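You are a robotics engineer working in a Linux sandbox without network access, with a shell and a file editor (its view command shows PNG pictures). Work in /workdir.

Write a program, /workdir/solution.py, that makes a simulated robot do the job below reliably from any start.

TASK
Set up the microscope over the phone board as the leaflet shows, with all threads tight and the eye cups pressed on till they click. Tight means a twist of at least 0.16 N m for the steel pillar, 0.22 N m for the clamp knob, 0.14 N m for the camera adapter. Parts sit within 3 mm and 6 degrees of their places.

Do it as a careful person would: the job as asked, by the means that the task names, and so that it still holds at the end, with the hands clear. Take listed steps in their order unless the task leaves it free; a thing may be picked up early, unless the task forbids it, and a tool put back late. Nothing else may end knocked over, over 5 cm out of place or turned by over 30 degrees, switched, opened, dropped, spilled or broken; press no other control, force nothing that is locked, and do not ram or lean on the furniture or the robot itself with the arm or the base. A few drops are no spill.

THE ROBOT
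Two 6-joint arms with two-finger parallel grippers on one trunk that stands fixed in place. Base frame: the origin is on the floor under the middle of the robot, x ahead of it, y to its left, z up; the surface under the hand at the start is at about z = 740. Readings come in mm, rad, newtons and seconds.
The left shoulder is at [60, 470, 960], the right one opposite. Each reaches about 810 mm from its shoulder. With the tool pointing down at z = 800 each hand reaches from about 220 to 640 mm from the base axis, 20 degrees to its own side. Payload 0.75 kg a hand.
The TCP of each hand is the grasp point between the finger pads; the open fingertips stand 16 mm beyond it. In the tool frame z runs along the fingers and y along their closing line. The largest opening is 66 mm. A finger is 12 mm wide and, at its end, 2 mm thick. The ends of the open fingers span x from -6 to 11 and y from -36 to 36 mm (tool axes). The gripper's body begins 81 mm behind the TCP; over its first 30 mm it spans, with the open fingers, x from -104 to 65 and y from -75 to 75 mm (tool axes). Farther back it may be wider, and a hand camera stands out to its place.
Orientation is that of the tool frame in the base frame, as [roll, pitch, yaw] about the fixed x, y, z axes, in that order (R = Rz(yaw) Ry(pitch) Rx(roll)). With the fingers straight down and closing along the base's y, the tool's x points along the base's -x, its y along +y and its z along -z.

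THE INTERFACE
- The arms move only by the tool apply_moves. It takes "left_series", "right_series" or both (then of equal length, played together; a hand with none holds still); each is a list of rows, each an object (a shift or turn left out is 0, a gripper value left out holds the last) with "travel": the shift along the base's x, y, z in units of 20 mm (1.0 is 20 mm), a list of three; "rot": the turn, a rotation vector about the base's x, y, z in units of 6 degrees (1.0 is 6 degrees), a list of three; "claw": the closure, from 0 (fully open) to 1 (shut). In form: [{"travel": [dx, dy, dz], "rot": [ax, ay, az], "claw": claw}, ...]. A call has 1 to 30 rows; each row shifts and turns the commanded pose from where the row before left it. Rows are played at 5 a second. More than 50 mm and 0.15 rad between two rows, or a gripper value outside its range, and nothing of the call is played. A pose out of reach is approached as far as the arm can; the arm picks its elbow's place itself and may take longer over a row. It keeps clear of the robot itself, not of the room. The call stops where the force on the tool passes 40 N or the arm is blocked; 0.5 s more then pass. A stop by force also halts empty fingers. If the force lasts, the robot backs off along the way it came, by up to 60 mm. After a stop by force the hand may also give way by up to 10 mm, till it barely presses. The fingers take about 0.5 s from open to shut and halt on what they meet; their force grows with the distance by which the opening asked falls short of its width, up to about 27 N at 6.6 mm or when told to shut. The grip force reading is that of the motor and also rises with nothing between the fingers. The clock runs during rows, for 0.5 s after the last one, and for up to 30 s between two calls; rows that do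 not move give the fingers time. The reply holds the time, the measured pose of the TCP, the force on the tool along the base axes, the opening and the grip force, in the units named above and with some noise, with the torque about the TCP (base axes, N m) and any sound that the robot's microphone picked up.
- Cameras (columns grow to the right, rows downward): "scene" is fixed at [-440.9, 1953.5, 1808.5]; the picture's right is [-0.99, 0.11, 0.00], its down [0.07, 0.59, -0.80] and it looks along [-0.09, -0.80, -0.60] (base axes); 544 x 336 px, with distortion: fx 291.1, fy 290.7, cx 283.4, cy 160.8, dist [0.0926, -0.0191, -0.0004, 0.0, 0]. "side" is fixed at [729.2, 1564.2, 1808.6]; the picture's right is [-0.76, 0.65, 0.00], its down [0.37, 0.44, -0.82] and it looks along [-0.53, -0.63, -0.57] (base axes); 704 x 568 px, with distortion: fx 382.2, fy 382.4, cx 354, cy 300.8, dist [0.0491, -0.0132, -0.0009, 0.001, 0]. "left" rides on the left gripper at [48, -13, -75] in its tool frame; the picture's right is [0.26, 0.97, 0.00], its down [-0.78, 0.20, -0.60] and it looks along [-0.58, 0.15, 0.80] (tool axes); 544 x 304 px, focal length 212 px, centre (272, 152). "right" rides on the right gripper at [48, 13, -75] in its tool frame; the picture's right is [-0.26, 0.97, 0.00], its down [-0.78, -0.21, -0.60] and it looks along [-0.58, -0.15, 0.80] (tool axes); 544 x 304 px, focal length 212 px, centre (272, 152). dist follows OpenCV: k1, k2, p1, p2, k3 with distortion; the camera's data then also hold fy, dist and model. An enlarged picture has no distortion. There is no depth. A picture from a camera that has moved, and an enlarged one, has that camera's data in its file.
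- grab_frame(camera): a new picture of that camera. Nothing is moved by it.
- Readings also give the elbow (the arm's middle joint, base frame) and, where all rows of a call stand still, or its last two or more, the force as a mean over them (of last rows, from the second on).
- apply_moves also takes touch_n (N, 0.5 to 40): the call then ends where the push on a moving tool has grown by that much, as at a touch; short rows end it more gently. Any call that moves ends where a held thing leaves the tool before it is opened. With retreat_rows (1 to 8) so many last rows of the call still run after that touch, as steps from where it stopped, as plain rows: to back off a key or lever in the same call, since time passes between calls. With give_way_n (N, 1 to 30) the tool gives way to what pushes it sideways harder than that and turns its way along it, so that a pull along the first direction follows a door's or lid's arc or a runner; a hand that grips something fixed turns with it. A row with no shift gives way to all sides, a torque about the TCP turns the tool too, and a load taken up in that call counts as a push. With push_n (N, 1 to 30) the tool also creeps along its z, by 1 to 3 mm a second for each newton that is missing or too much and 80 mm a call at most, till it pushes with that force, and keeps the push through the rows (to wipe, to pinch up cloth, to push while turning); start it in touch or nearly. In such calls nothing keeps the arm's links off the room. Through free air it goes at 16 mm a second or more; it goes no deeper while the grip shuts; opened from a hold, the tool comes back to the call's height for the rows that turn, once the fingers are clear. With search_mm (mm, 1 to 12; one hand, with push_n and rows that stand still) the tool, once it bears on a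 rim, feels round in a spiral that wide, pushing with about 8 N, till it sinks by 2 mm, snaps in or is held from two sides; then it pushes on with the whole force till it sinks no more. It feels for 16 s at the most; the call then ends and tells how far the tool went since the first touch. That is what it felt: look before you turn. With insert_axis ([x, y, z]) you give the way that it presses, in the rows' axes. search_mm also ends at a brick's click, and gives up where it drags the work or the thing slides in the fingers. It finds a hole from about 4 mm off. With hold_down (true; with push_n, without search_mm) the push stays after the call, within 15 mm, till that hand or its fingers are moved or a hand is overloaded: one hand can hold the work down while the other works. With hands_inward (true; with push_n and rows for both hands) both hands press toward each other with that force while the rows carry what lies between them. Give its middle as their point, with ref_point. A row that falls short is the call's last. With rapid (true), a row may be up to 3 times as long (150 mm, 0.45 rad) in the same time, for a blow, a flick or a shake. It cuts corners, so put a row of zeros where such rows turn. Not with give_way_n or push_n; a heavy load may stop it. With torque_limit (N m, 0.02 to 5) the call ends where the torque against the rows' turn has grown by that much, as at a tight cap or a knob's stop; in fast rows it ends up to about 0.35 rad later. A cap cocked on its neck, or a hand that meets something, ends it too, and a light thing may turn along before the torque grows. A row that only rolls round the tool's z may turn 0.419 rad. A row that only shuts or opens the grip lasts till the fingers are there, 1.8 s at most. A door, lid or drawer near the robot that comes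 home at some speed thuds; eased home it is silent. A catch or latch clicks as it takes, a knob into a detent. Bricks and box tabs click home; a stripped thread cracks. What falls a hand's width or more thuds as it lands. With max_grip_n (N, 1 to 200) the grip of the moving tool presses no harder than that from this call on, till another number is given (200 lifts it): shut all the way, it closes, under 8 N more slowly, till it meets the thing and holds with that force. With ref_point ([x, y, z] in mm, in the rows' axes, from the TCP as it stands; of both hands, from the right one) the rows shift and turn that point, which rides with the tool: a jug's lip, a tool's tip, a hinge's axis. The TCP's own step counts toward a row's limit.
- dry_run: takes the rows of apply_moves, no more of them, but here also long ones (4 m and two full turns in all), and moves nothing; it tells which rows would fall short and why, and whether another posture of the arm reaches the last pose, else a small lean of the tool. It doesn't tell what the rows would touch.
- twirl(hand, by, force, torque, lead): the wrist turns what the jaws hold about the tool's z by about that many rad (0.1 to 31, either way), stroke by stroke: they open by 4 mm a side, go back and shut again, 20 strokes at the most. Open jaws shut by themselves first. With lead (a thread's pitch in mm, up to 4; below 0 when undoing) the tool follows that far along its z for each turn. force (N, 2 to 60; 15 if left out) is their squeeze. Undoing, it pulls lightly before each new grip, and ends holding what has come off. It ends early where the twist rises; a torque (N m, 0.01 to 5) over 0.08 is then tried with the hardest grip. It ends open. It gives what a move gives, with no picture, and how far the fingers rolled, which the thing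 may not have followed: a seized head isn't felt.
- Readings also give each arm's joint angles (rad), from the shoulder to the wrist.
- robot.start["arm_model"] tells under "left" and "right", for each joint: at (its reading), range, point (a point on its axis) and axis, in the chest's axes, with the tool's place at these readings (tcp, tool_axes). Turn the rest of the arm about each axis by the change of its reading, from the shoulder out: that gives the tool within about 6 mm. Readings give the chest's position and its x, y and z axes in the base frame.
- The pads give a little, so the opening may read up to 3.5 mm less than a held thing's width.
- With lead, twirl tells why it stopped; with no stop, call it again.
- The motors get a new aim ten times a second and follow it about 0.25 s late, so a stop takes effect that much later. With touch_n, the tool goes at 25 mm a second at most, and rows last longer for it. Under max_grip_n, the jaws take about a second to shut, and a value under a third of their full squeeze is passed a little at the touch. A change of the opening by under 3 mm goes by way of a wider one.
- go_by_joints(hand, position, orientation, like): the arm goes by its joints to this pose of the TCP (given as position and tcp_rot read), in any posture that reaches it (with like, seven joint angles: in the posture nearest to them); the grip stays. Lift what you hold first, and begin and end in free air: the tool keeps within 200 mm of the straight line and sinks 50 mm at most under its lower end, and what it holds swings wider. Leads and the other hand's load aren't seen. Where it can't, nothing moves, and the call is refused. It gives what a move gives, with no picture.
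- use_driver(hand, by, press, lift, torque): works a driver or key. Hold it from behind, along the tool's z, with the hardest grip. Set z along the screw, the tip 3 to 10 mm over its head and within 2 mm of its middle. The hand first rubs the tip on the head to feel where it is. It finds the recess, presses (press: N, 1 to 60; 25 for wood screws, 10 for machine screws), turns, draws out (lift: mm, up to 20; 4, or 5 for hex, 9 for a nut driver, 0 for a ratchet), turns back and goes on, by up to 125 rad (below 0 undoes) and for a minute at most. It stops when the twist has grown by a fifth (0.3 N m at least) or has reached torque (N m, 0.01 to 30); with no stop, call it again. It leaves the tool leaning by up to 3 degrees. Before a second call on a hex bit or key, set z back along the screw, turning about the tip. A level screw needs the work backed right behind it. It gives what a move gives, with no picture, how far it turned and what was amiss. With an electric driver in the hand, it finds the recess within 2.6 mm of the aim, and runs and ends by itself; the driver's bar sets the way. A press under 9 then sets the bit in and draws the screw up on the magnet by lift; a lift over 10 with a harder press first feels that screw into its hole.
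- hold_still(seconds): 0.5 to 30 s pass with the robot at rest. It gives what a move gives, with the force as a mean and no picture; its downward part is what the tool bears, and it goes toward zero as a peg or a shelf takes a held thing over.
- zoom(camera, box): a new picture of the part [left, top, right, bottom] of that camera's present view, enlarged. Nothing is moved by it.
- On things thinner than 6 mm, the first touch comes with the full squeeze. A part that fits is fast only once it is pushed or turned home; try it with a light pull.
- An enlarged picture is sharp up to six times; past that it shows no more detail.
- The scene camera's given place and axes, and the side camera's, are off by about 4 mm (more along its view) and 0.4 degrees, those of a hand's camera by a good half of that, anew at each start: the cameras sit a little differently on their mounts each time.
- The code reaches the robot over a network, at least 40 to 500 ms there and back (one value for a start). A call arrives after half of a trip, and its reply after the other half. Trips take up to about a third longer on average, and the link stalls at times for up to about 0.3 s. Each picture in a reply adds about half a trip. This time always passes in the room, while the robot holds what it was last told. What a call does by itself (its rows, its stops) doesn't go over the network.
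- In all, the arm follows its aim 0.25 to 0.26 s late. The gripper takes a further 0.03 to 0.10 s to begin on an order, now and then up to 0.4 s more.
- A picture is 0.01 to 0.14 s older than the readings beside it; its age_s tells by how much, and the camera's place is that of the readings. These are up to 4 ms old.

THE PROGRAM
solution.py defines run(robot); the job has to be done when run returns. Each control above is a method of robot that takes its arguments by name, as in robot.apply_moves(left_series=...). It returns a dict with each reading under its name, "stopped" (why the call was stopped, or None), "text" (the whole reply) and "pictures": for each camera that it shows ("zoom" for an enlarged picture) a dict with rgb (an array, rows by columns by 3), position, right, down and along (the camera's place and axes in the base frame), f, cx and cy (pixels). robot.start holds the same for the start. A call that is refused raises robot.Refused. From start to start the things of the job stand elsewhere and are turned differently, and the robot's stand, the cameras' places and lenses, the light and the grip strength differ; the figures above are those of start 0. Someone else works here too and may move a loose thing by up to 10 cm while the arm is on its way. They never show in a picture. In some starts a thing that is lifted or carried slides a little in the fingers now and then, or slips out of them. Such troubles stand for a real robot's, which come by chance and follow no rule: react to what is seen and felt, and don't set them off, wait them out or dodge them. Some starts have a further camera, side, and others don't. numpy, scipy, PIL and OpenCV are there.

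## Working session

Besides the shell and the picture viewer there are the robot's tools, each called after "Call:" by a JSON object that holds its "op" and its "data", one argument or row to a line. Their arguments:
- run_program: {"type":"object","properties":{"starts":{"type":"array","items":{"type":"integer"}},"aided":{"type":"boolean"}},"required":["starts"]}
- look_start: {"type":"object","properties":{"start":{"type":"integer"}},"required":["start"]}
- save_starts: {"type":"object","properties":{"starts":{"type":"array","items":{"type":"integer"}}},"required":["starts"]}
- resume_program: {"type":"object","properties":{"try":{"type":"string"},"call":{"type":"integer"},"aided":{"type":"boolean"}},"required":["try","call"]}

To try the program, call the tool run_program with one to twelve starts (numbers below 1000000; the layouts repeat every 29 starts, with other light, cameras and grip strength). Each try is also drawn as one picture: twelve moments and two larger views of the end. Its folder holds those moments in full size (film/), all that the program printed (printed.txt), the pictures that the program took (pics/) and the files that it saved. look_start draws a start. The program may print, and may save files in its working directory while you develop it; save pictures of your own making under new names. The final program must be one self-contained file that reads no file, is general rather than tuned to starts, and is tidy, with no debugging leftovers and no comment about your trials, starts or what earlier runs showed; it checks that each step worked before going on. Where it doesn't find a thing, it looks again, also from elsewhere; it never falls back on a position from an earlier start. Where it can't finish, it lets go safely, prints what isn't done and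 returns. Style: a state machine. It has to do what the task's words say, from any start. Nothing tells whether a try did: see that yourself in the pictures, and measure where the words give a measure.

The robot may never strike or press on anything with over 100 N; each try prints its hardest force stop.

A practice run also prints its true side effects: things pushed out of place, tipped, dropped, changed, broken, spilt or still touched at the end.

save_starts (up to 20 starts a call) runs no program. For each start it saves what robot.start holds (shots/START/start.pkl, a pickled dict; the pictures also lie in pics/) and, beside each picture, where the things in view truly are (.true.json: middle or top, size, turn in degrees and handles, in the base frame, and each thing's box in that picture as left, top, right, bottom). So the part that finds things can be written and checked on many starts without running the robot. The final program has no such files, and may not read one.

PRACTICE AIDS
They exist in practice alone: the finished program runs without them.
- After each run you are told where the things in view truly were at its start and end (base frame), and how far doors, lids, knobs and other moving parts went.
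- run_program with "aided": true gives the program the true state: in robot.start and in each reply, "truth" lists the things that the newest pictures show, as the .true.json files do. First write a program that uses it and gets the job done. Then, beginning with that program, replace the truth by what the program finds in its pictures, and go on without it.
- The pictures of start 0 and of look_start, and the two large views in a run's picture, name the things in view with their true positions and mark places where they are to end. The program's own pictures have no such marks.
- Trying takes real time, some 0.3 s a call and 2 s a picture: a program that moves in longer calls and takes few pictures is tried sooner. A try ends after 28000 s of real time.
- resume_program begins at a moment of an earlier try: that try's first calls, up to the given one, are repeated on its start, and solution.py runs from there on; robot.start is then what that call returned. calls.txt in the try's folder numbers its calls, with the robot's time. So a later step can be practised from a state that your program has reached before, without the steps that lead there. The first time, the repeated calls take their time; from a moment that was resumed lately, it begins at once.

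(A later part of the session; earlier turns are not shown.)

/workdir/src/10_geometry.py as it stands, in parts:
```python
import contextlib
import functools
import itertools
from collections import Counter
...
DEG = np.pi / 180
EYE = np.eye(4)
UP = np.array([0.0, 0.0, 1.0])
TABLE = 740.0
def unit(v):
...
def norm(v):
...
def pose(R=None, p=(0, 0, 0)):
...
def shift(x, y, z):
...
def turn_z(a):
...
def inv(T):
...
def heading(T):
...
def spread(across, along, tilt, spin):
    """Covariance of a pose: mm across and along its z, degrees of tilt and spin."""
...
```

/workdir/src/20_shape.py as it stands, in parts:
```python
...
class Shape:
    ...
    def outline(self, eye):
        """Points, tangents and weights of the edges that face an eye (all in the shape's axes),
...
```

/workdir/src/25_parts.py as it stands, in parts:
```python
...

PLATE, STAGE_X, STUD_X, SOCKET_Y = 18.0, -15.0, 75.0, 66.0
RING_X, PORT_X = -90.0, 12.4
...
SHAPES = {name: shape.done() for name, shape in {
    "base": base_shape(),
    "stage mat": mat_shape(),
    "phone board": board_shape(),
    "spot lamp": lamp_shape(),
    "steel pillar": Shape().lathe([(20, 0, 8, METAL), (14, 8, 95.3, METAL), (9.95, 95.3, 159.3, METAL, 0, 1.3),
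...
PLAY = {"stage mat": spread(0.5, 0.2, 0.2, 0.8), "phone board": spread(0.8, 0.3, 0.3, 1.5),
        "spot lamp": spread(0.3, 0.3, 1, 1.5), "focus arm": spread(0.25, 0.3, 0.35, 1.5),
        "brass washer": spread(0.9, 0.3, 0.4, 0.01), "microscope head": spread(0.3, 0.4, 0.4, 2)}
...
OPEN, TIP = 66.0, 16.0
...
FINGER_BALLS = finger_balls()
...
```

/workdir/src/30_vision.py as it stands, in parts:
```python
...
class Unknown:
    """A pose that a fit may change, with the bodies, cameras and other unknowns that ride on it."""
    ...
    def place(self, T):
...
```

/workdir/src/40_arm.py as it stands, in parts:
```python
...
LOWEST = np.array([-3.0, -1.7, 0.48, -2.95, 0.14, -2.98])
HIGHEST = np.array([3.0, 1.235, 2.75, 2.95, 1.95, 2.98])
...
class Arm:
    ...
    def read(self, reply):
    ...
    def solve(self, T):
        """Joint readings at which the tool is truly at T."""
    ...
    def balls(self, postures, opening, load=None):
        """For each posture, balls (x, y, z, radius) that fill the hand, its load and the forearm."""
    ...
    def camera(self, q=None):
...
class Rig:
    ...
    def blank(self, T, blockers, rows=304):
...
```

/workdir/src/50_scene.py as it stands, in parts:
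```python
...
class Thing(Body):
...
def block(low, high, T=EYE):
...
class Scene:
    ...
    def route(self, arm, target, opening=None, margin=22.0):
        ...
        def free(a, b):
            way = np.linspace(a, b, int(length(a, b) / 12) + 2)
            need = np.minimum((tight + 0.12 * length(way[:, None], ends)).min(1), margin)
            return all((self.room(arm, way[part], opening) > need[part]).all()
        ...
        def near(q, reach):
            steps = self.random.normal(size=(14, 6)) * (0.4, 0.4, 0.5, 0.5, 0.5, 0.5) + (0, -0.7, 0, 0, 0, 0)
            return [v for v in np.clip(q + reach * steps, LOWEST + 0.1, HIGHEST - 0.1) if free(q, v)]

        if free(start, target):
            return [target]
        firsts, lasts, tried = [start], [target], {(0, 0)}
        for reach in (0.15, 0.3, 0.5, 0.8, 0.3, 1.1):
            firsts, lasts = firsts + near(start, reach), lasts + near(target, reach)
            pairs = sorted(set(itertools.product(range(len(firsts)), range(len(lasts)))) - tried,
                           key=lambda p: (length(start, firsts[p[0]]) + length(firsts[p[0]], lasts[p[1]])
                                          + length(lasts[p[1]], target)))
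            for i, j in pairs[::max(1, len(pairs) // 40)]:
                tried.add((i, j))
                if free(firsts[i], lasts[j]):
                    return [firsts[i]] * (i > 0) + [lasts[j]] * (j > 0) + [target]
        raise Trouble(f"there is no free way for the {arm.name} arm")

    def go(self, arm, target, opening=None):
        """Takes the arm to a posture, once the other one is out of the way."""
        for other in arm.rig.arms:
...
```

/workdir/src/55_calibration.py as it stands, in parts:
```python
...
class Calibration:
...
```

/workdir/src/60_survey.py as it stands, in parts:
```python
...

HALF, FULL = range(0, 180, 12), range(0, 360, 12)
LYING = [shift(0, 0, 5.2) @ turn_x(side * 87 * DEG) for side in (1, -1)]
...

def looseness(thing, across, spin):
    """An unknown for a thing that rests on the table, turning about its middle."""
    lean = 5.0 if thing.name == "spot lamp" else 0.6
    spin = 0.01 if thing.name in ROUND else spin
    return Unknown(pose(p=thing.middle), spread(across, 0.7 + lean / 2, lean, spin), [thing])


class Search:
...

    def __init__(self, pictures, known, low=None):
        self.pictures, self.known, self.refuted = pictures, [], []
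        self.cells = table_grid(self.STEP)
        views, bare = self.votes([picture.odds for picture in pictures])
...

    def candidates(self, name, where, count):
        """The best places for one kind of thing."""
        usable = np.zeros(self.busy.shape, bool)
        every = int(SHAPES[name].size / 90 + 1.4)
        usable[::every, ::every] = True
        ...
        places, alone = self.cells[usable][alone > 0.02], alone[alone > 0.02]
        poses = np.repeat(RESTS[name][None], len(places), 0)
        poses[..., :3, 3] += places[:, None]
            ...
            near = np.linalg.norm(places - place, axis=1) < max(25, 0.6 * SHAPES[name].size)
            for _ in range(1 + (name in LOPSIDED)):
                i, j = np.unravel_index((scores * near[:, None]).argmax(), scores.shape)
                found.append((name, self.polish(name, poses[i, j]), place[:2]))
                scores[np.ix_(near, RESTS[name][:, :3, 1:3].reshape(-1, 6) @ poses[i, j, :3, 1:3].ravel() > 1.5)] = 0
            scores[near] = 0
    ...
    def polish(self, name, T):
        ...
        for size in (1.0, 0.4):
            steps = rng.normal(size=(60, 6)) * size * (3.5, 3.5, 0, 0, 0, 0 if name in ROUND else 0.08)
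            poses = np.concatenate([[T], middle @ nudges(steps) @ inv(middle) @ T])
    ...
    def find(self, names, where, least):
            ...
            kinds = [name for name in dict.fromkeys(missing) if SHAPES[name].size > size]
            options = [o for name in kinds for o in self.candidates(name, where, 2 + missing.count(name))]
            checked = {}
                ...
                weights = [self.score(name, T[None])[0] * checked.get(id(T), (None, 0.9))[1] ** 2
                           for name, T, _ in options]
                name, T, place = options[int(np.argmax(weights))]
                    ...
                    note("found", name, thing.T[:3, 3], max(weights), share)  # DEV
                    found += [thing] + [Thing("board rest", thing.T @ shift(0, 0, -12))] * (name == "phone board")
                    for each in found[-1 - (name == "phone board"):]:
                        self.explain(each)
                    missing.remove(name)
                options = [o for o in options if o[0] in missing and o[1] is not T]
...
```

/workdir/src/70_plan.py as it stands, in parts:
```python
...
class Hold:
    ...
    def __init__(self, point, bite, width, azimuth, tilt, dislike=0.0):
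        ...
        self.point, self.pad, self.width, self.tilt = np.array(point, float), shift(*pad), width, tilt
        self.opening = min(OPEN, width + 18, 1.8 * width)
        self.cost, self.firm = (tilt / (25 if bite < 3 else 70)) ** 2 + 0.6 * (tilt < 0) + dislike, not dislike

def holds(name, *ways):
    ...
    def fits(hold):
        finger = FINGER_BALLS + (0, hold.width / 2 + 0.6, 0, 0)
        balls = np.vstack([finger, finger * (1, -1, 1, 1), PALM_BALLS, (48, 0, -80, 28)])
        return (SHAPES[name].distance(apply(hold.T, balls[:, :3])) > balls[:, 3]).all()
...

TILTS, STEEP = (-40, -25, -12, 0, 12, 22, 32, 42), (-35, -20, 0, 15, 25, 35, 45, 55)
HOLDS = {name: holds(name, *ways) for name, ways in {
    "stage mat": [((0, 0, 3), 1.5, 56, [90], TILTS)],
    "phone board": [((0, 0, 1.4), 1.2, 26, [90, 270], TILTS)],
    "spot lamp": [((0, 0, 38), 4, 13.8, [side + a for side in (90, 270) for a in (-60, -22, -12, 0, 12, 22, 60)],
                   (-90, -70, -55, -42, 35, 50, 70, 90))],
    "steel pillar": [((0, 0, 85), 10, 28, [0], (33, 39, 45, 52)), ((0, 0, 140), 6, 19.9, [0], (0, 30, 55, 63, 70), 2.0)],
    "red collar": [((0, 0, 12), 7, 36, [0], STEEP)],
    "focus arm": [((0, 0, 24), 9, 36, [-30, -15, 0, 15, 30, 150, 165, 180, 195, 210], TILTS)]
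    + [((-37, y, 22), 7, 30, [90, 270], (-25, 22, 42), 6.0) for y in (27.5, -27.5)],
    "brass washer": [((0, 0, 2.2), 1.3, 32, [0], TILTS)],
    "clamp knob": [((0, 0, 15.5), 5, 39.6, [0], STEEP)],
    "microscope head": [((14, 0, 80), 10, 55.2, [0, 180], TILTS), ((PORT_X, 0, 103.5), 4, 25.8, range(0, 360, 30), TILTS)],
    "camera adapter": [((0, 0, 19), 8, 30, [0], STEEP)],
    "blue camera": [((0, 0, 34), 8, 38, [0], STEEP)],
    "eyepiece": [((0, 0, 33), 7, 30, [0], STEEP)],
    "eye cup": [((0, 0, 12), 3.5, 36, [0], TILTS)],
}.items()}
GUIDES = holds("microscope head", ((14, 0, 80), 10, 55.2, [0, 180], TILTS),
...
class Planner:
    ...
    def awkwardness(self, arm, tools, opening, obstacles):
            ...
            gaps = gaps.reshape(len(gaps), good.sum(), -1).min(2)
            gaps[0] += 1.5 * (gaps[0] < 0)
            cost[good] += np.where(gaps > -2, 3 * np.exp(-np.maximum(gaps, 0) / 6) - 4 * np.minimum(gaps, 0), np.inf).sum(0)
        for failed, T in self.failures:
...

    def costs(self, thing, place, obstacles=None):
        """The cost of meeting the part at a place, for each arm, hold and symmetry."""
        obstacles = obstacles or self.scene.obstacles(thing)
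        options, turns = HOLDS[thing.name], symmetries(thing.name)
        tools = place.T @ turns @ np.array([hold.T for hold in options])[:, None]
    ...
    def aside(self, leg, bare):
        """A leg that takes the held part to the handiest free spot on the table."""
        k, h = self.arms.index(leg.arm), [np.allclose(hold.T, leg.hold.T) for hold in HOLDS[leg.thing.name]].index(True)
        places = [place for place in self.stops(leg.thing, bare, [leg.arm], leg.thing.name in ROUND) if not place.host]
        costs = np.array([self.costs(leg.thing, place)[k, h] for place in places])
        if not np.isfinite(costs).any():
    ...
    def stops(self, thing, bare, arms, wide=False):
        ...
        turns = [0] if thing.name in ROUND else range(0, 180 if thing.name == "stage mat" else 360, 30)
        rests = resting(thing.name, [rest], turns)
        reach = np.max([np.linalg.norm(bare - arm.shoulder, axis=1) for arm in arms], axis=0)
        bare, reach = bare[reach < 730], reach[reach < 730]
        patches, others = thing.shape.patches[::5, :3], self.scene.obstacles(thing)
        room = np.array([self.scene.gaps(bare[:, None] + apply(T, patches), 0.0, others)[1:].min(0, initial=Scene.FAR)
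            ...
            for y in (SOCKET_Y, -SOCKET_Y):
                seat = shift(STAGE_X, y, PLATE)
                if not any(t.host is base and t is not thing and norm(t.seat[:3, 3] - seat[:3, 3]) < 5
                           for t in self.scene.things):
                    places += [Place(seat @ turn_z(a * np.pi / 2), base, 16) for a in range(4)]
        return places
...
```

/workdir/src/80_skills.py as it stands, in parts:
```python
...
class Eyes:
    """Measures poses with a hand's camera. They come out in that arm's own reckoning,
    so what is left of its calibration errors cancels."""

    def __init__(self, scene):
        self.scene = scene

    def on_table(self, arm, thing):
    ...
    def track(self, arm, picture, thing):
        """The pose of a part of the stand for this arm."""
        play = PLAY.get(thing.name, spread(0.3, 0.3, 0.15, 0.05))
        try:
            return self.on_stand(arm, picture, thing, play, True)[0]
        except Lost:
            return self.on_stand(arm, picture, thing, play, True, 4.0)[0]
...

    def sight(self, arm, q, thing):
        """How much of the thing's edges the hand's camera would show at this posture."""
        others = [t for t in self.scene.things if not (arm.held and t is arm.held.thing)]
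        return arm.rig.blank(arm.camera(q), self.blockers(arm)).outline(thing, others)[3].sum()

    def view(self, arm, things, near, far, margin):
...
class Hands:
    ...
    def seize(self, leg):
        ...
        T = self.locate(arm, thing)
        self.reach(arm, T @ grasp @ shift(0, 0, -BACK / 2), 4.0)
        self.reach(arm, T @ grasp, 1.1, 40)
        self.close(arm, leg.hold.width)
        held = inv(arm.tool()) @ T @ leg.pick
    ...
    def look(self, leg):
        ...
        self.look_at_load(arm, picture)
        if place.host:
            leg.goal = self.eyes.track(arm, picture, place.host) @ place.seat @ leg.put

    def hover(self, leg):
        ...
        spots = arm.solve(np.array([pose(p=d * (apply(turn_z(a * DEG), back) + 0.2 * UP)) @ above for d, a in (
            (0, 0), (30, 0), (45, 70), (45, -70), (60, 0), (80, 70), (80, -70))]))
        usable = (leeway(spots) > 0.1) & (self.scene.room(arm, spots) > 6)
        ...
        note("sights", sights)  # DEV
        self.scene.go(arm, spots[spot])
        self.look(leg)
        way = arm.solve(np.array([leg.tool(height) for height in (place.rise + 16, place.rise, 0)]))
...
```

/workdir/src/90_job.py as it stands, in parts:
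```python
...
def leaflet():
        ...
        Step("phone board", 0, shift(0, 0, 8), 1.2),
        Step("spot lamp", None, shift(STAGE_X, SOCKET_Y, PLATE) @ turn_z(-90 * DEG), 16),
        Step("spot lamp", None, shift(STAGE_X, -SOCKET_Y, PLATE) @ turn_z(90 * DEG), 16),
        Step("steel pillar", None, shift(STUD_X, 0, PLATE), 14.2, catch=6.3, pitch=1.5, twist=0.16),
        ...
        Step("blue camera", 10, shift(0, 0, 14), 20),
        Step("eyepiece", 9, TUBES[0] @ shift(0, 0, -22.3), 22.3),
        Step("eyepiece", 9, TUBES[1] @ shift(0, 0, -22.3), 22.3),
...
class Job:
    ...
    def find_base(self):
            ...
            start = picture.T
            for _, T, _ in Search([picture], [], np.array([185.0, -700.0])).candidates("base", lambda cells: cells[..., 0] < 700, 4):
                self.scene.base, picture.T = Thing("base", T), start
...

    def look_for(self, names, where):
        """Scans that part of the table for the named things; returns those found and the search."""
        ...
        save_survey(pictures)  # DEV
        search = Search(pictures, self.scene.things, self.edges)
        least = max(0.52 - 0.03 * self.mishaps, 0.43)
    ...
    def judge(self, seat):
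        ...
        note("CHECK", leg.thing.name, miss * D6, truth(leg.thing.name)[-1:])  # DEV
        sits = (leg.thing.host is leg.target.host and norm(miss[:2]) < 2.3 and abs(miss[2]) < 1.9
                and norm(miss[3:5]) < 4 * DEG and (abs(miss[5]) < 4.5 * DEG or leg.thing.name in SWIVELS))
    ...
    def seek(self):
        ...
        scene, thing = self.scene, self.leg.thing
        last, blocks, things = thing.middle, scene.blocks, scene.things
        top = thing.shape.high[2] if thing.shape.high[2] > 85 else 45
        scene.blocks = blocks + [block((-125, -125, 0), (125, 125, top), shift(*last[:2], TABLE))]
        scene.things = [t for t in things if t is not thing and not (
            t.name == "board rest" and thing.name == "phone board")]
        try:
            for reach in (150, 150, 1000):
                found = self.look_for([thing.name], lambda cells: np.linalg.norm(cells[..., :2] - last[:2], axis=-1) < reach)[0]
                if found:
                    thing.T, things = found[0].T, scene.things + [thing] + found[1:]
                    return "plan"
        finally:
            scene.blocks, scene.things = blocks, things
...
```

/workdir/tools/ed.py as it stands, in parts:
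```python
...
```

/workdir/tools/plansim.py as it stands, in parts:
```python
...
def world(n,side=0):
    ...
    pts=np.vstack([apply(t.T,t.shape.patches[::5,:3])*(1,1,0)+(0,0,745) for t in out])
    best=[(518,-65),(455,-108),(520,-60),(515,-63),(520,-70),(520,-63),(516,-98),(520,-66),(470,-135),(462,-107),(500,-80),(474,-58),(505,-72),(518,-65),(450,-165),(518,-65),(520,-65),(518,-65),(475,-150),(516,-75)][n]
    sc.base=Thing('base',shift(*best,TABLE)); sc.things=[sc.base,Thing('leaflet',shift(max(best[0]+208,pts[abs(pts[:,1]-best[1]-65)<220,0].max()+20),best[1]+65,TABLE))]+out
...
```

```bash
cd /workdir; cp -r src /tmp/src_034; cat > /tmp/e.py <<'E'
from ed import sub
# --- route
sub('50','''            need = np.minimum((tight + 0.12 * length(way[:, None], ends)).min(1), margin)''','''            need = np.minimum((tight + growth * length(way[:, None], ends)).min(1), margin)''')
sub('50','''            steps = self.random.normal(size=(14, 6)) * (0.4, 0.4, 0.5, 0.5, 0.5, 0.5) + (0, -0.7, 0, 0, 0, 0)
            return [v for v in np.clip(q + reach * steps, LOWEST + 0.1, HIGHEST - 0.1) if free(q, v)]

        if free(start, target):
            return [target]
        firsts, lasts, tried = [start], [target], {(0, 0)}
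        for reach in (0.15, 0.3, 0.5, 0.8, 0.3, 1.1):
            firsts, lasts = firsts + near(start, reach), lasts + near(target, reach)
            pairs = sorted(set(itertools.product(range(len(firsts)), range(len(lasts)))) - tried,
                           key=lambda p: (length(start, firsts[p[0]]) + length(firsts[p[0]], lasts[p[1]])
                                          + length(lasts[p[1]], target)))
            for i, j in pairs[::max(1, len(pairs) // 40)]:
                tried.add((i, j))
                if free(firsts[i], lasts[j]):
                    return [firsts[i]] * (i > 0) + [lasts[j]] * (j > 0) + [target]
''','''            steps = self.random.normal(size=(14, 6)) * (0.4, 0.4, 0.5, 0.5, 0.5, 0.5) + (0, -0.7, 0, 0, 0, 0)
            exits = arm.solve(np.array([arm.tool(q) @ shift(0, 0, -250 * reach), shift(0, 0, 250 * reach) @ arm.tool(q)]))
            options = np.vstack([exits[abs(exits - q).max(1) < 1], q + reach * steps])
            return [v for v in np.clip(options, LOWEST + 0.1, HIGHEST - 0.1) if free(q, v)]

        for growth in (0.12, 0.05, 0.01):
            if free(start, target):
                return [target]
            firsts, lasts, tried = [start], [target], {(0, 0)}
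            for reach in (0.15, 0.3, 0.5, 0.8, 0.4, 1.1):
                firsts, lasts = firsts + near(start, reach), lasts + near(target, reach)
                pairs = sorted(set(itertools.product(range(len(firsts)), range(len(lasts)))) - tried,
                               key=lambda p: (length(start, firsts[p[0]]) + length(firsts[p[0]], lasts[p[1]])
                                              + length(lasts[p[1]], target)))
                for i, j in pairs[::max(1, len(pairs) // 40)]:
                    tried.add((i, j))
                    if free(firsts[i], lasts[j]):
                        return [firsts[i]] * (i > 0) + [lasts[j]] * (j > 0) + [target]
''')
# --- fallen parts
sub('60','''HALF, FULL =''','''@functools.lru_cache(None)
def toppled(name):
    """The ways in which a part that has fallen over comes to rest."""
    middle = SHAPES[name].patches[:, :3].mean(0)
    hull, wobbles = ConvexHull(SHAPES[name].skin[:, :3] - middle), np.random.default_rng(0).normal(size=(30, 3))
    lies, free = [], 0.0 if name in ROUND else 1.0
    for *down, depth in hull.equations[np.argsort(-hull.equations[:, 3])]:
        steady = (unit(down + 0.1 * unit(wobbles)) @ hull.points[hull.vertices].T).max(1).min() > -depth - 0.1
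        known = [EYE] + lies
        if steady and all(norm((T[2, :3] + down) * (free, free, 1)) > 0.3 for T in known):
            R = Rotation.align_vectors([-UP], [down])[0].as_matrix()
            lies.append(pose(R, (-depth - R[2] @ middle) * UP))
    return lies


HALF, FULL =''')
sub('60','''def looseness(thing, across, spin):
    """An unknown for a thing that rests on the table, turning about its middle."""
    lean = 5.0 if thing.name == "spot lamp" else 0.6
    spin = 0.01 if thing.name in ROUND else spin
    return Unknown(pose(p=thing.middle), spread(across, 0.7 + lean / 2, lean, spin), [thing])
''','''def lying(T):
    return abs(T[2, 2]) < 0.95


def looseness(thing, across, spin):
    """An unknown for a thing that rests on the table, turning about its middle."""
    lean = 5.0 if lying(thing.T) and thing.name != "leaflet" else 0.6
    spin = 0.01 if thing.name in ROUND and not lying(thing.T) else spin
    return Unknown(pose(p=thing.middle), spread(across, 0.7 + lean / 2, lean, spin), [thing])
''')
sub('60','''    def __init__(self, pictures, known, low=None):
        self.pictures, self.known, self.refuted = pictures, [], []
''','''    def __init__(self, pictures, known, low=None, fallen=False):
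        self.pictures, self.known, self.refuted, self.fallen = pictures, [], [], fallen
''')
sub('60','''    def candidates(self, name, where, count):
        """The best places for one kind of thing."""
        usable = np.zeros(self.busy.shape, bool)
''','''    def rests(self, name):
        """The poses to be tried for one kind of thing, in groups that lie on the same side."""
        if not self.fallen or name == "spot lamp":
            return [RESTS[name]]
        others = [EYE] if name == "phone board" else toppled(name)
        return [RESTS[name]] + [resting(name, [T], FULL if lying(T) or name not in ROUND else [0]) for T in others]

    def candidates(self, name, rests, where, count):
        """The best places for one kind of thing."""
        usable = np.zeros(self.busy.shape, bool)
''')
sub('60','''poses = np.repeat(RESTS[name][None], len(places), 0)''','''poses = np.repeat(rests[None], len(places), 0)''')
sub('60','''            for _ in range(1 + (name in LOPSIDED)):''','''            for _ in range(1 + (name in LOPSIDED or lying(rests[0]))):''')
sub('60','''scores[np.ix_(near, RESTS[name][:, :3, 1:3]''','''scores[np.ix_(near, rests[:, :3, 1:3]''')
sub('60','''(3.5, 3.5, 0, 0, 0, 0 if name in ROUND else 0.08)''','''(3.5, 3.5, 0, 0, 0, 0.08 * (name not in ROUND or lying(T)))''')
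sub('60','''            options = [o for name in kinds for o in self.candidates(name, where, 2 + missing.count(name))]''','''            options = [option for name in kinds for rests in self.rests(name)
                       for option in self.candidates(name, rests, where, 2 + missing.count(name))]''')
sub('60','''                    found += [thing] + [Thing("board rest", thing.T @ shift(0, 0, -12))] * (name == "phone board")
                    for each in found[-1 - (name == "phone board"):]:
                        self.explain(each)
''','''                    raised = name == "phone board" and thing.T[2, 3] > TABLE + 7
                    for each in [thing] + [Thing("board rest", thing.T @ shift(0, 0, -12))] * raised:
                        found.append(each)
                        self.explain(each)
''')
sub('90','''.candidates("base", lambda cells''','''.candidates("base", RESTS["base"], lambda cells''')
sub('90','''    def look_for(self, names, where):''','''    def look_for(self, names, where, fallen=False):''')
sub('90','''Search(pictures, self.scene.things, self.edges)''','''Search(pictures, self.scene.things, self.edges, fallen)''')
sub('90','''        last, blocks, things = thing.middle, scene.blocks, scene.things
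        top = thing.shape.high[2] if thing.shape.high[2] > 85 else 45
        scene.blocks = blocks + [block((-125, -125, 0), (125, 125, top), shift(*last[:2], TABLE))]
        scene.things = [t for t in things if t is not thing and not (
            t.name == "board rest" and thing.name == "phone board")]
        try:
            for reach in (150, 150, 1000):
                found = self.look_for([thing.name], lambda cells: np.linalg.norm(cells[..., :2] - last[:2], axis=-1) < reach)[0]
                if found:
                    thing.T, things = found[0].T, scene.things + [thing] + found[1:]
                    return "plan"
''','''        last, blocks, things = thing.middle[:2], scene.blocks, scene.things
        top = thing.shape.high[2] if thing.shape.high[2] > 85 else 45
        rest = scene.named("board rest") if thing.name == "phone board" else []
        scene.blocks = blocks + [block((-125, -125, 0), (125, 125, top), shift(*last, TABLE))]
        scene.things = [t for t in things if t is not thing and t not in rest]
        try:
            for reach in (150, 220, 1000):
                found = self.look_for([thing.name], lambda cells: np.linalg.norm(cells[..., :2] - last, axis=-1) < reach,
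                                      True)[0]
                if found:
                    thing.T, things, self.cleared = found[0].T, scene.things + [thing] + (found[1:] or rest), False
                    return "plan"
''')
# --- holds
sub('70','''min(OPEN, width + 18, 1.8 * width)''','''min(OPEN, width + 18, 1.6 * width)''')
sub('70','''+ dislike, not dislike''','''+ dislike, dislike < 2''')
sub('70','''        finger = FINGER_BALLS + (0, hold.width / 2 + 0.6, 0, 0)
''','''        finger = np.vstack([FINGER_BALLS + (0, width / 2 + 0.6, 0, 0) for width in (hold.width, hold.opening)])
''')
sub('70','''TILTS, STEEP = (-40, -25, -12, 0, 12, 22, 32, 42), (-35, -20, 0, 15, 25, 35, 45, 55)
''','''TILTS, STEEP = (-40, -25, -12, 0, 12, 22, 32, 42), (-35, -20, 0, 15, 25, 35, 45, 55)
FALLEN = (-135, -90, -60, -45, 48, 65, 90, 135, 180)
''')
sub('70','''                   (-90, -70, -55, -42, 35, 50, 70, 90))],
    "steel pillar": [((0, 0, 85), 10, 28, [0], (33, 39, 45, 52)), ((0, 0, 140), 6, 19.9, [0], (0, 30, 55, 63, 70), 2.0)],
    "red collar": [((0, 0, 12), 7, 36, [0], STEEP)],
    "focus arm": [((0, 0, 24), 9, 36, [-30, -15, 0, 15, 30, 150, 165, 180, 195, 210], TILTS)]
    + [((-37, y, 22), 7, 30, [90, 270], (-25, 22, 42), 6.0) for y in (27.5, -27.5)],
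    "brass washer": [((0, 0, 2.2), 1.3, 32, [0], TILTS)],
    "clamp knob": [((0, 0, 15.5), 5, 39.6, [0], STEEP)],
    "microscope head": [((14, 0, 80), 10, 55.2, [0, 180], TILTS), ((PORT_X, 0, 103.5), 4, 25.8, range(0, 360, 30), TILTS)],
    "camera adapter": [((0, 0, 19), 8, 30, [0], STEEP)],
    "blue camera": [((0, 0, 34), 8, 38, [0], STEEP)],
    "eyepiece": [((0, 0, 33), 7, 30, [0], STEEP)],
    "eye cup": [((0, 0, 12), 3.5, 36, [0], TILTS)],
''','''                   (-90, -70, -55, -42, 35, 50, 70, 90)),
                  ((0, 0, 38), 4, 13.8, (68, 90, 112, 248, 270, 292), (-130, -110, 110, 130), 2.0)],
    "steel pillar": [((0, 0, 85), 10, 28, [0], (33, 39, 45, 52)), ((0, 0, 140), 6, 19.9, [0], (0, 30, 55, 63, 70), 2.0),
                     ((0, 0, 70), 6, 28, [0], (-90, -60, 60, 75, 90, 115), 2.0)],
    "red collar": [((0, 0, 12), 7, 36, [0], STEEP), ((0, 0, 12), 5, 36, [0], FALLEN, 2.0)],
    "focus arm": [((-14, 0, 30), 5, 32, [0, 180], TILTS),
                  ((0, 0, 24), 9, 36, [-30, -15, 15, 30, 150, 165, 195, 210], TILTS, 1.9),
                  ((-14, 0, 19), 4, 32, [0, 180], FALLEN, 2.0)]
    + [((-37, y, 22), 7, 30, [90, 270], (-25, 22, 42, 90), 6.0) for y in (27.5, -27.5)],
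    "brass washer": [((0, 0, 2.2), 1.3, 32, [0], TILTS)],
    "clamp knob": [((0, 0, 15.5), 5, 39.6, [0], STEEP), ((0, 0, 16), 4, 39.6, [0], FALLEN, 2.0)],
    "microscope head": [((14, 0, 80), 10, 55.2, [0, 180], TILTS), ((PORT_X, 0, 103.5), 4, 25.8, range(0, 360, 30), TILTS),
                        ((0, 0, 34), 6, 49.6, range(0, 360, 45), (-90, 65, 90), 2.0),
                        ((14, 0, 74), 8, 55.2, [0, 180], FALLEN, 2.0)],
    "camera adapter": [((0, 0, 19), 8, 30, [0], STEEP), ((0, 0, 19), 5, 30, [0], FALLEN, 2.0)],
    "blue camera": [((0, 0, 34), 8, 38, [0], STEEP), ((0, 0, 34), 5, 38, [0], FALLEN, 2.0)],
    "eyepiece": [((0, 0, 33), 7, 30, [0], STEEP), ((0, 0, 33), 5, 30, [0], FALLEN, 2.0)],
    "eye cup": [((0, 0, 12), 3.5, 36, [0], TILTS), ((0, 0, 11), 3.5, 36, [0], FALLEN, 2.0)],
''')
sub('70','''            gaps[0] += 1.5 * (gaps[0] < 0)
''','')
sub('70','''    def costs(self, thing, place, obstacles=None):''','''    def costs(self, thing, place, obstacles=None, options=None):''')
sub('70','''options, turns = HOLDS[thing.name], symmetries(thing.name)''','''options, turns = options or HOLDS[thing.name], symmetries(thing.name)''')
sub('70','''        k, h = self.arms.index(leg.arm), [np.allclose(hold.T, leg.hold.T) for hold in HOLDS[leg.thing.name]].index(True)
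''','''        actual, k = copy.copy(leg.hold), self.arms.index(leg.arm)
        actual.T = inv(leg.arm.held.T)
''')
sub('70','''self.costs(leg.thing, place)[k, h] for place''','''self.costs(leg.thing, place, options=[actual])[k, 0] for place''')
sub('10','import contextlib\n','import contextlib\nimport copy\n')
sub('70','''        rests = resting(thing.name, [rest], turns)
''','''        rests = resting(thing.name, [rest], turns)
        if thing.name in ROUND and thing.T[2, 2] < 0.5:
            rests = np.vstack([rests, resting(thing.name, filter(lying, toppled(thing.name)), range(0, 360, 45))])
''')
# --- picks
sub('80','''        self.reach(arm, T @ grasp @ shift(0, 0, -BACK / 2), 4.0)
        self.reach(arm, T @ grasp, 1.1, 40)
''','''        gap = self.scene.gaps(*arm.balls(arm.solve(T @ grasp)[None], leg.hold.opening), [])[0, 0]
        tool = shift(0, 0, np.clip(0.3 - gap, 0, 3)) @ T @ grasp
        self.reach(arm, tool @ shift(0, 0, -BACK / 2), 4.0)
        if gap < 5:
            self.reach(arm, tool @ shift(0, 0, -7), 2.5, 40)
        self.reach(arm, tool, 1.1, 14 if gap < 5 else 40)
''')
# --- tracking with little in sight
sub('80','''        play = PLAY.get(thing.name, spread(0.3, 0.3, 0.15, 0.05))
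        try:''','''        play = PLAY.get(thing.name, spread(0.3, 0.3, 0.15, 0.05))
        if self.sight(arm, picture.q, *self.scene.stand()) < self.ENOUGH:
            return thing.T
        try:''')
sub('80','''    def sight(self, arm, q, thing):
        """How much of the thing's edges the hand's camera would show at this posture."""
        others = [t for t in self.scene.things if not (arm.held and t is arm.held.thing)]
        return arm.rig.blank(arm.camera(q), self.blockers(arm)).outline(thing, others)[3].sum()
''','''    def sight(self, arm, q, *things):
        """How much of the things' edges the hand's camera would show at this posture."""
        others = [t for t in self.scene.things if not (arm.held and t is arm.held.thing)]
        picture = arm.rig.blank(arm.camera(q), self.blockers(arm))
        return sum(picture.outline(thing, others)[3].sum() for thing in things)
''')
sub('80','''    so what is left of its calibration errors cancels."""

''','''    so what is left of its calibration errors cancels."""

    ENOUGH = 10

''')
sub('80','''(0, 0), (30, 0), (45, 70), (45, -70), (60, 0), (80, 70), (80, -70))]))''','''(0, 0), (30, 0), (45, 70), (45, -70), (60, 0), (80, 70), (80, -70), (125, 80), (125, -80))]))''')
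sub('80','''        self.scene.go(arm, spots[spot])
''','''        if place.host and sights[spot] < self.eyes.ENOUGH:
            spot = 0
            self.eyes.find_stand(arm)
        self.scene.go(arm, spots[spot])
''')
sub('80','''        if place.host:
            leg.goal = self.eyes.track(arm, picture, place.host) @ place.seat @ leg.put
''','''        if place.host:
            leg.goal = self.eyes.track(arm, picture, place.host) @ place.seat @ leg.put
''')
# --- seats and the check
sub('90','''shift(STAGE_X, SOCKET_Y, PLATE) @ turn_z(-90 * DEG), 16)''','''shift(STAGE_X, SOCKET_Y, SOCKET_FLOOR) @ turn_z(-90 * DEG), 15.3)''')
sub('90','''shift(STAGE_X, -SOCKET_Y, PLATE) @ turn_z(90 * DEG), 16)''','''shift(STAGE_X, -SOCKET_Y, SOCKET_FLOOR) @ turn_z(90 * DEG), 15.3)''')
sub('70','''shift(STAGE_X, y, PLATE)''','''shift(STAGE_X, y, SOCKET_FLOOR)''')
sub('70','''base, 16) for a''','''base, 15.3) for a''')
sub('25','''PLATE, STAGE_X, STUD_X, SOCKET_Y = 18.0, -15.0, 75.0, 66.0''','''PLATE, STAGE_X, STUD_X, SOCKET_Y, SOCKET_FLOOR = 18.0, -15.0, 75.0, 66.0, 18.7''')
sub('90','''shift(0, 0, -22.3), 22.3)''','''shift(0, 0, -23), 23)''',2)
sub('90','''norm(miss[:2]) < 2.3 and abs(miss[2]) < 1.9''','''norm(miss[:2]) < 2.8 and -3 < miss[2] < 1.9''')
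E
tools/py /tmp/e.py; cat > /tmp/a.py <<'E'
from rp import *
import time
for n,H in S.HOLDS.items():
    t=time.time(); L=S.toppled(n)
    print(n,len(H),[(T[2,:3].round(2).tolist(),T[2,3].round(1).item()) for T in L],'%.2f'%(time.time()-t))
print([(h.point[0],h.tilt,round(S.heading(h.T)*57.3)) for h in S.HOLDS['focus arm'] if h.point[0]==-14])
print([(h.point[2],h.tilt) for h in S.HOLDS['steel pillar']])
E
tools/py /tmp/a.py
```

```text
stage mat 8 [([-0.0, 0.0, -1.0], 9.2), ([1.0, 0.0, 0.0], 28.0), ([-1.0, 0.0, 0.0], 28.0), ([0.0, 1.0, 0.0], 44.0), ([-0.0, -1.0, 0.0], 44.0)] 0.00
phone board 16 [([0.0, 0.02, -1.0], 4.5)] 0.00
spot lamp 96 [([0.05, 1.0, 0.07], 5.3), ([0.05, -1.0, 0.07], 5.3), ([0.5, 0.86, 0.08], 5.8), ([0.5, -0.86, 0.08], 5.8), ([0.99, 0.0, 0.1], 4.8), ([0.83, 0.55, 0.09], 5.8), ([0.83, -0.55, 0.09], 5.8), ([-0.69, 0.71, 0.18], 5.5), ([-0.69, -0.71, 0.18], 5.5), ([-0.98, 0.0, 0.21], 4.5), ([-0.91, 0.36, 0.2], 5.4), ([-0.91, -0.36, 0.2], 5.4), ([-0.57, -0.0, -0.82], 66.6)] 0.01
steel pillar 15 [([0.0, 1.0, -0.07], 20.3)] 0.01
red collar 17 [([-0.0, 0.0, -1.0], 25.0), ([-0.78, 0.62, 0.0], 17.9), ([-0.32, 0.66, 0.68], 11.8)] 0.01
focus arm 55 [([0.05, 0.0, -1.0], 40.8), ([-0.07, -0.43, 0.9], 7.0), ([0.0, 1.0, 0.0], 34.7), ([-0.0, -1.0, 0.0], 34.7), ([0.0, 0.95, 0.3], 31.0), ([-0.0, -0.95, 0.3], 31.0), ([-1.0, 0.0, 0.0], 17.9)] 0.01
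brass washer 8 [([-0.0, 0.0, -1.0], 5.0)] 0.00
clamp knob 17 [([-0.0, 0.0, -1.0], 22.0), ([-0.31, 0.64, 0.7], 5.7), ([-0.56, 0.83, 0.0], 19.7)] 0.01
microscope head 122 [([0.97, 0.0, 0.26], 23.4), ([0.84, 0.43, 0.34], 22.6), ([-1.0, 0.0, 0.0], 30.1), ([-0.6, 0.8, -0.0], 34.3), ([0.63, 0.7, 0.34], 22.7), ([0.66, -0.66, 0.34], 22.6), ([-0.6, -0.8, 0.0], 34.3), ([-0.48, 0.81, -0.33], 60.9), ([-0.48, -0.81, -0.33], 60.9), ([0.05, 0.95, 0.31], 22.9), ([-0.0, -0.95, 0.31], 22.9), ([-0.18, 0.0, -0.98], 118.8), ([0.57, 0.0, -0.82], 122.2)] 0.01
camera adapter 17 [([-1.0, 0.0, 0.0], 14.9), ([-0.0, 0.0, -1.0], 34.0), ([-0.76, 0.0, -0.65], 32.3)] 0.01
blue camera 17 [([0.83, 0.56, 0.0], 18.9), ([-0.0, 0.0, -1.0], 54.0)] 0.01
eyepiece 17 [([0.71, -0.71, -0.0], 14.9), ([-0.0, 0.0, -1.0], 50.0)] 0.01
eye cup 17 [([-0.0, 0.0, -1.0], 16.0), ([-0.99, 0.0, 0.17], 15.8)] 0.01
[(np.float64(-14.0), -40, 180), (np.float64(-14.0), -25, 180), (np.float64(-14.0), -12, 180), (np.float64(-14.0), 0, 180), (np.float64(-14.0), 12, 180), (np.float64(-14.0), 22, 180), (np.float64(-14.0), 32, 180), (np.float64(-14.0), 42, 180), (np.float64(-14.0), -25, 0), (np.float64(-14.0), -12, 0), (np.float64(-14.0), 0, 0), (np.float64(-14.0), 12, 0), (np.float64(-14.0), 22, 0), (np.float64(-14.0), 32, 0), (np.float64(-14.0), 42, 0), (np.float64(-14.0), -135, 0), (np.float64(-14.0), -90, 180), (np.float64(-14.0), 180, 0), (np.float64(-14.0), 48, 0), (np.float64(-14.0), 90, 180), (np.float64(-14.0), 180, 180)]
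[(np.float64(85.0), 33), (np.float64(85.0), 39), (np.float64(85.0), 45), (np.float64(85.0), 52), (np.float64(140.0), 0), (np.float64(140.0), 30), (np.float64(140.0), 55), (np.float64(140.0), 63), (np.float64(140.0), 70), (np.float64(70.0), -90), (np.float64(70.0), -60), (np.float64(70.0), 60), (np.float64(70.0), 75), (np.float64(70.0), 90), (np.float64(70.0), 115)]
```

```bash
cd /workdir; cat > /tmp/e.py <<'E'
from ed import sub
s=open('/workdir/src/60_survey.py').read()
a=s.index('@functools.lru_cache(None)\ndef toppled'); b=s.index('HALF, FULL =')
s=s[:a]+'''@functools.lru_cache(None)
def toppled(name):
    """The likeliest ways in which a part that has fallen over comes to rest; a flat one does not."""
    shape, wobbles = SHAPES[name], 0.1 * unit(np.random.default_rng(0).normal(size=(30, 3)))
    middle = shape.patches[:, :3].mean(0)
    hull = ConvexHull(np.vstack([shape.skin[:, :3], shape.edges[:, :3]]) - middle)
    lies, scale = [], (0, 0, 1.5) if name in ROUND else 1
    for *down, depth in hull.equations[np.argsort(-hull.equations[:, 3])]:
        steady = (unit(down + wobbles) @ hull.points[hull.vertices].T).max(1).min() > -depth - 0.1
        if steady and all(norm((T[2, :3] + down) * scale) > 0.45 for T in [EYE] + lies):
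            R = Rotation.align_vectors([-UP], [down])[0].as_matrix()
            lies.append(pose(R, (-depth - R[2] @ middle) * UP))
    return lies[:7 * (shape.high[2] > 10)]


'''+s[b:]
open('/workdir/src/60_survey.py','w').write(s)
sub('60','''        if not self.fallen or name == "spot lamp":
            return [RESTS[name]]
        others = [EYE] if name == "phone board" else toppled(name)
''','''        others = [] if not self.fallen else [EYE] if name == "phone board" else toppled(name)
''')
sub('60','''                           for name, T, _ in options]''','''                           * (1 if T[2, 2] > 0.95 or not self.fallen else 0.85) for name, T, _ in options]''')
E
tools/py /tmp/e.py; tools/py /tmp/a.py | head -13; sed -i 's/if state==.plan.: continue/if state=="plan": continue\n            if state=="align": job.alignments=9; continue/' tools/plansim.py; time bash tools/ps.sh
```

```text
stage mat 8 [] 0.01
phone board 16 [] 0.00
spot lamp 96 [([0.04, 1.0, 0.06], 5.7), ([0.04, -1.0, 0.06], 5.7), ([0.51, 0.86, 0.08], 6.5), ([0.51, -0.86, 0.08], 6.5), ([0.99, 0.0, 0.1], 4.9), ([0.84, 0.54, 0.08], 6.5), ([0.84, -0.54, 0.08], 6.5)] 0.01
steel pillar 15 [([0.0, 1.0, -0.07], 20.5)] 0.01
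red collar 17 [([-0.0, 0.0, -1.0], 25.0), ([-0.79, 0.61, -0.0], 18.0)] 0.02
focus arm 55 [([0.06, 0.0, -1.0], 40.9), ([-0.09, -0.51, 0.86], 9.3), ([0.0, 1.0, 0.0], 34.7), ([-0.0, -1.0, 0.0], 34.7), ([-1.0, 0.0, 0.0], 18.0)] 0.02
brass washer 8 [] 0.01
clamp knob 17 [([-0.0, 0.0, -1.0], 22.0), ([0.0, 0.77, 0.63], 7.6), ([-0.56, 0.83, 0.0], 19.7)] 0.01
microscope head 122 [([0.96, 0.0, 0.26], 23.3), ([0.84, 0.43, 0.34], 22.6), ([0.76, -0.55, 0.35], 22.5), ([-1.0, 0.0, 0.0], 30.1), ([-0.58, 0.81, 0.0], 34.9), ([-0.58, -0.81, -0.0], 34.9), ([0.51, 0.8, 0.33], 22.8)] 0.02
camera adapter 17 [([-0.0, 0.0, -1.0], 34.0), ([-1.0, -0.08, 0.0], 15.0)] 0.01
blue camera 17 [([0.83, 0.56, 0.0], 18.9), ([-0.0, 0.0, -1.0], 54.0)] 0.01
eyepiece 17 [([0.71, -0.71, 0.01], 14.7), ([-0.0, 0.0, -1.0], 50.0)] 0.02
eye cup 17 [([-0.0, 0.0, -1.0], 16.0), ([-0.99, 0.0, 0.16], 16.3)] 0.02
Traceback (most recent call last):
  File "/workdir/tools/plansim.py", line 26, in simulate
    state=job.plan()
  File "/workdir/src/90_job.py", line 230, in plan
    raise Trouble(f"no way was found to bring the {self.step.name} to its place")
sol.Trouble: no way was found to bring the spot lamp to its place

During handling of the above exception, another exception occurred:

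Traceback (most recent call last):
  File "/workdir/tools/plansim.py", line 47, in <module>
    job=world(n); t=time.time(); text=simulate(job); print(n,job.scene.base.T[:2,3].astype(int),len(text),'%.0fs'%(time.time()-t),' '.join(text),flush=True)
                                      ~~~~~~~~^^^^^
  File "/workdir/tools/plansim.py", line 31, in simulate
    t=job.step.thing=job.leg.thing; P=job.planner; text.append('FAIL(%s %s src %.0f tgt %.0f)'%(t.name,t.middle[:2].astype(int),P.costs(t,Place(t.T)).min(),P.costs(t,job.place_of(job.step)).min())); job.scene.mount(job.step.thing,job.place_of(job.step).host,job.step.seat); job.step.done=True; continue
                     ^^^^^^^^^^^^^
AttributeError: 'NoneType' object has no attribute 'thing'
Traceback (most recent call last):
  File "/workdir/tools/plansim.py", line 26, in simulate
    state=job.plan()
  File "/workdir/src/90_job.py", line 230, in plan
    raise Trouble(f"no way was found to bring the {self.step.name} to its place")
sol.Trouble: no way was found to bring the brass washer to its place

During handling of the above exception, another exception occurred:

Traceback (most recent call last):
  File "/workdir/tools/plansim.py", line 47, in <module>
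    job=world(n); t=time.time(); text=simulate(job); print(n,job.scene.base.T[:2,3].astype(int),len(text),'%.0fs'%(time.time()-t),' '.join(text),flush=True)
                                      ~~~~~~~~^^^^^
  File "/workdir/tools/plansim.py", line 31, in simulate
    t=job.step.thing=job.leg.thing; P=job.planner; text.append('FAIL(%s %s src %.0f tgt %.0f)'%(t.name,t.middle[:2].astype(int),P.costs(t,Place(t.T)).min(),P.costs(t,job.place_of(job.step)).min())); job.scene.mount(job.step.thing,job.place_of(job.step).host,job.step.seat); job.step.done=True; continue
                     ^^^^^^^^^^^^^
AttributeError: 'NoneType' object has no attribute 'thing'
real	0m27.857s
user	0m30.827s
sys	0m0.153s
```

```bash
cd /workdir; python3 - <<'E'
s=open('tools/plansim.py').read()
s=s.replace("t=job.step.thing=job.leg.thing;","t=job.step.thing=job.step.thing or [t for t in job.scene.named(job.step.name) if not t.host][0];")
s=s.replace("(520,-60),(515,-63)","(520,-60),(515,-63)").replace("(450,-165),(518,-65),(520,-65),(518,-65),(475,-150)","(466,-165),(518,-65),(467,-65),(518,-65),(467,-116)")
open('tools/plansim.py','w').write(s)
E
time bash tools/ps.sh
```

```text
0 [518 -65] 22 43s mat:r12 boar:l0 boar:r12 lamp:r70 lamp:r70 FAIL(spot lamp [ 281 -260] src 4 tgt 0) pill:l33 pill:r45/94 coll:l45 coll:r35 arm:l22 arm:r42 wash:r42 knob:l0 knob:r45/84(1,6) head:r42 adap:r45/124 came:r35 eyep:r0 eyep:r15 cup:r0 cup:r0
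1 [ 455 -108] 20 12s *coll:r45 mat:l0 mat:r22 boar:l42(2,9) lamp:r70 lamp:r70 pill:l33 pill:r33/165 coll:r25 arm:l0 arm:r32 wash:r22 knob:r45/144 head:r32 adap:r15/205 came:r25 eyep:r0 eyep:r0 cup:r0 cup:r12
2 [520 -60] 20 16s mat:l0 mat:r12 boar:l0 boar:r12 lamp:r70(6,2) FAIL(spot lamp [ 268 -239] src 2 tgt 2) pill:r45/94 coll:l55 arm:l12 arm:r42 wash:r42 knob:l15 knob:r45/84(1,6) head:r32 adap:r45/124 came:r35 eyep:r0 eyep:r15 cup:r0 cup:r22
3 [515 -63] 22 14s *head:r12 mat:l0 mat:r12 boar:l42(2,10) lamp:r70 lamp:r70 lamp:r-55(7,4) pill:l70 pill:r45/105 coll:l55 arm:l-25 arm:r42 wash:r42 knob:l0 knob:r45/84(1,6) head:r32 adap:r45/124 came:r35 eyep:r0 eyep:r0 cup:r0 cup:r0
4 [520 -70] 22 11s mat:l0 mat:r12 boar:r32(2,6) lamp:r70 lamp:r90(8,8) lamp:r70 pill:l33 pill:r45/100 coll:r35 arm:l12 arm:r42 wash:l0 wash:r42 knob:l0 knob:r45/84(1,6) head:r32 adap:r45/130 came:r35 eyep:r0 eyep:r15 cup:r0 cup:r12
5 [520 -63] 20 9s mat:r12 boar:r42(2,6) lamp:r70 lamp:r70 pill:l33 pill:r45/94 coll:l0 coll:r45 arm:l32 arm:r42 wash:l0 wash:r42 knob:r45/84(2,6) head:r32 adap:r45/124 came:r35 eyep:r0 eyep:r55 cup:r0 cup:r12
6 [516 -98] 20 7s mat:r0 boar:l0 boar:r12 lamp:r70 lamp:r90 lamp:r70 pill:l33 pill:r39/109 coll:r35 arm:l22 arm:r42 wash:r32 knob:r45/109 head:r32 adap:r45/144 came:r35 eyep:r0 eyep:r25 cup:r0 cup:r12
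Traceback (most recent call last):
  File "/workdir/tools/plansim.py", line 47, in <module>
    job=world(n); t=time.time(); text=simulate(job); print(n,job.scene.base.T[:2,3].astype(int),len(text),'%.0fs'%(time.time()-t),' '.join(text),flush=True)
                                      ~~~~~~~~^^^^^
  File "/workdir/tools/plansim.py", line 26, in simulate
    state=job.plan()
  File "/workdir/src/90_job.py", line 222, in plan
    threaded = self.engaged(*pairs[0])
                             ~~~~~^^^
IndexError: list index out of range
10 [500 -80] 20 8s mat:l0 mat:r0 boar:l0 boar:r0 lamp:r70 lamp:r70 pill:r39/115 coll:l55 arm:l0 arm:r42 FAIL(brass washer [618 -63] src inf tgt 1) knob:l0 knob:r45/105 head:r32 adap:r45/144 came:r35 eyep:r0 eyep:r15 cup:r12 cup:r22
11 [474 -58] 19 9s mat:l-25(3,6) boar:l-25(3,8) lamp:r70 lamp:r70 pill:l33 pill:r39/119 coll:l55 arm:l12 arm:r42 wash:l32 wash:r32 knob:r45/109 head:r32 adap:r45/149 came:r35 eyep:r0 eyep:r15 cup:r0 cup:r12
12 [505 -72] 19 11s mat:r42 boar:l42(2,10) lamp:r70 lamp:r-55(8,0) pill:l39 pill:r45/115 coll:l55 arm:l0 arm:r42 wash:r32(6,2) knob:l25 knob:r45/100 head:r32 adap:r45/134 came:r35 eyep:r0 eyep:r15 cup:r0 cup:r0
13 [518 -65] 21 13s *coll:r48(12,1) mat:r32 boar:l0 boar:r12 lamp:r70 lamp:r70 pill:r45/94 coll:r45 arm:l0 arm:r42 wash:l0 wash:r42 knob:l0 knob:r45/84(1,6) head:r32 adap:r45/124 came:r35 eyep:r0 eyep:r0 cup:r0 cup:r0
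14 [ 466 -165] 18 11s mat:r0 boar:r-25 lamp:r70 lamp:r70(6,2) pill:r33/185 coll:r25 arm:l0 arm:r22 wash:l22 wash:r12 knob:r45/165 head:r12 adap:r15/234 came:r15 eyep:r0 eyep:r0 cup:r0 cup:r0
15 [518 -65] 24 14s mat:l0 mat:r12 boar:l0 boar:r12 lamp:r70 lamp:r-90 lamp:r70 pill:l33 pill:r45/94 coll:l0 coll:r35 arm:l22 arm:r42 wash:l42 wash:r42 knob:l15 knob:r45/84(1,6) head:r32 adap:r45/124 came:r35 eyep:r0 eyep:r0 cup:r0 cup:r32
16 [467 -65] 17 8s mat:r0 boar:l32(2,8) lamp:r70 lamp:r70 pill:r39/130 coll:l55 arm:l0 arm:r42 wash:r32 knob:r45/119 head:r22 adap:r45/160 came:r25 eyep:r0 eyep:r15 cup:r0 cup:r12
17 [518 -65] 20 7s mat:r32 boar:l0 boar:r12 lamp:r70 lamp:r70 pill:l39 pill:r45/94 coll:r35 arm:l0 arm:r42 wash:r42 knob:l0 knob:r45/84(1,6) head:r32 adap:r45/124 came:r35 eyep:r0 eyep:r15 cup:r0 cup:r0
18 [ 467 -116] 21 26s mat:r12 boar:r22 lamp:r-55(8,0) lamp:r70 lamp:r-55(7,3) pill:r33/154 coll:l0 coll:r35 arm:l0 arm:r42 wash:l0 wash:r22 knob:l0 knob:r35/140 head:r22 adap:r15/194 came:r25 eyep:r0 eyep:r15 cup:r0 cup:r12
Traceback (most recent call last):
  File "/workdir/tools/plansim.py", line 47, in <module>
    job=world(n); t=time.time(); text=simulate(job); print(n,job.scene.base.T[:2,3].astype(int),len(text),'%.0fs'%(time.time()-t),' '.join(text),flush=True)
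                                      ~~~~~~~~^^^^^
  File "/workdir/tools/plansim.py", line 26, in simulate
    state=job.plan()
  File "/workdir/src/90_job.py", line 222, in plan
    threaded = self.engaged(*pairs[0])
                             ~~~~~^^^
IndexError: list index out of range
real	2m0.962s
user	3m41.792s
sys	0m2.983s
```

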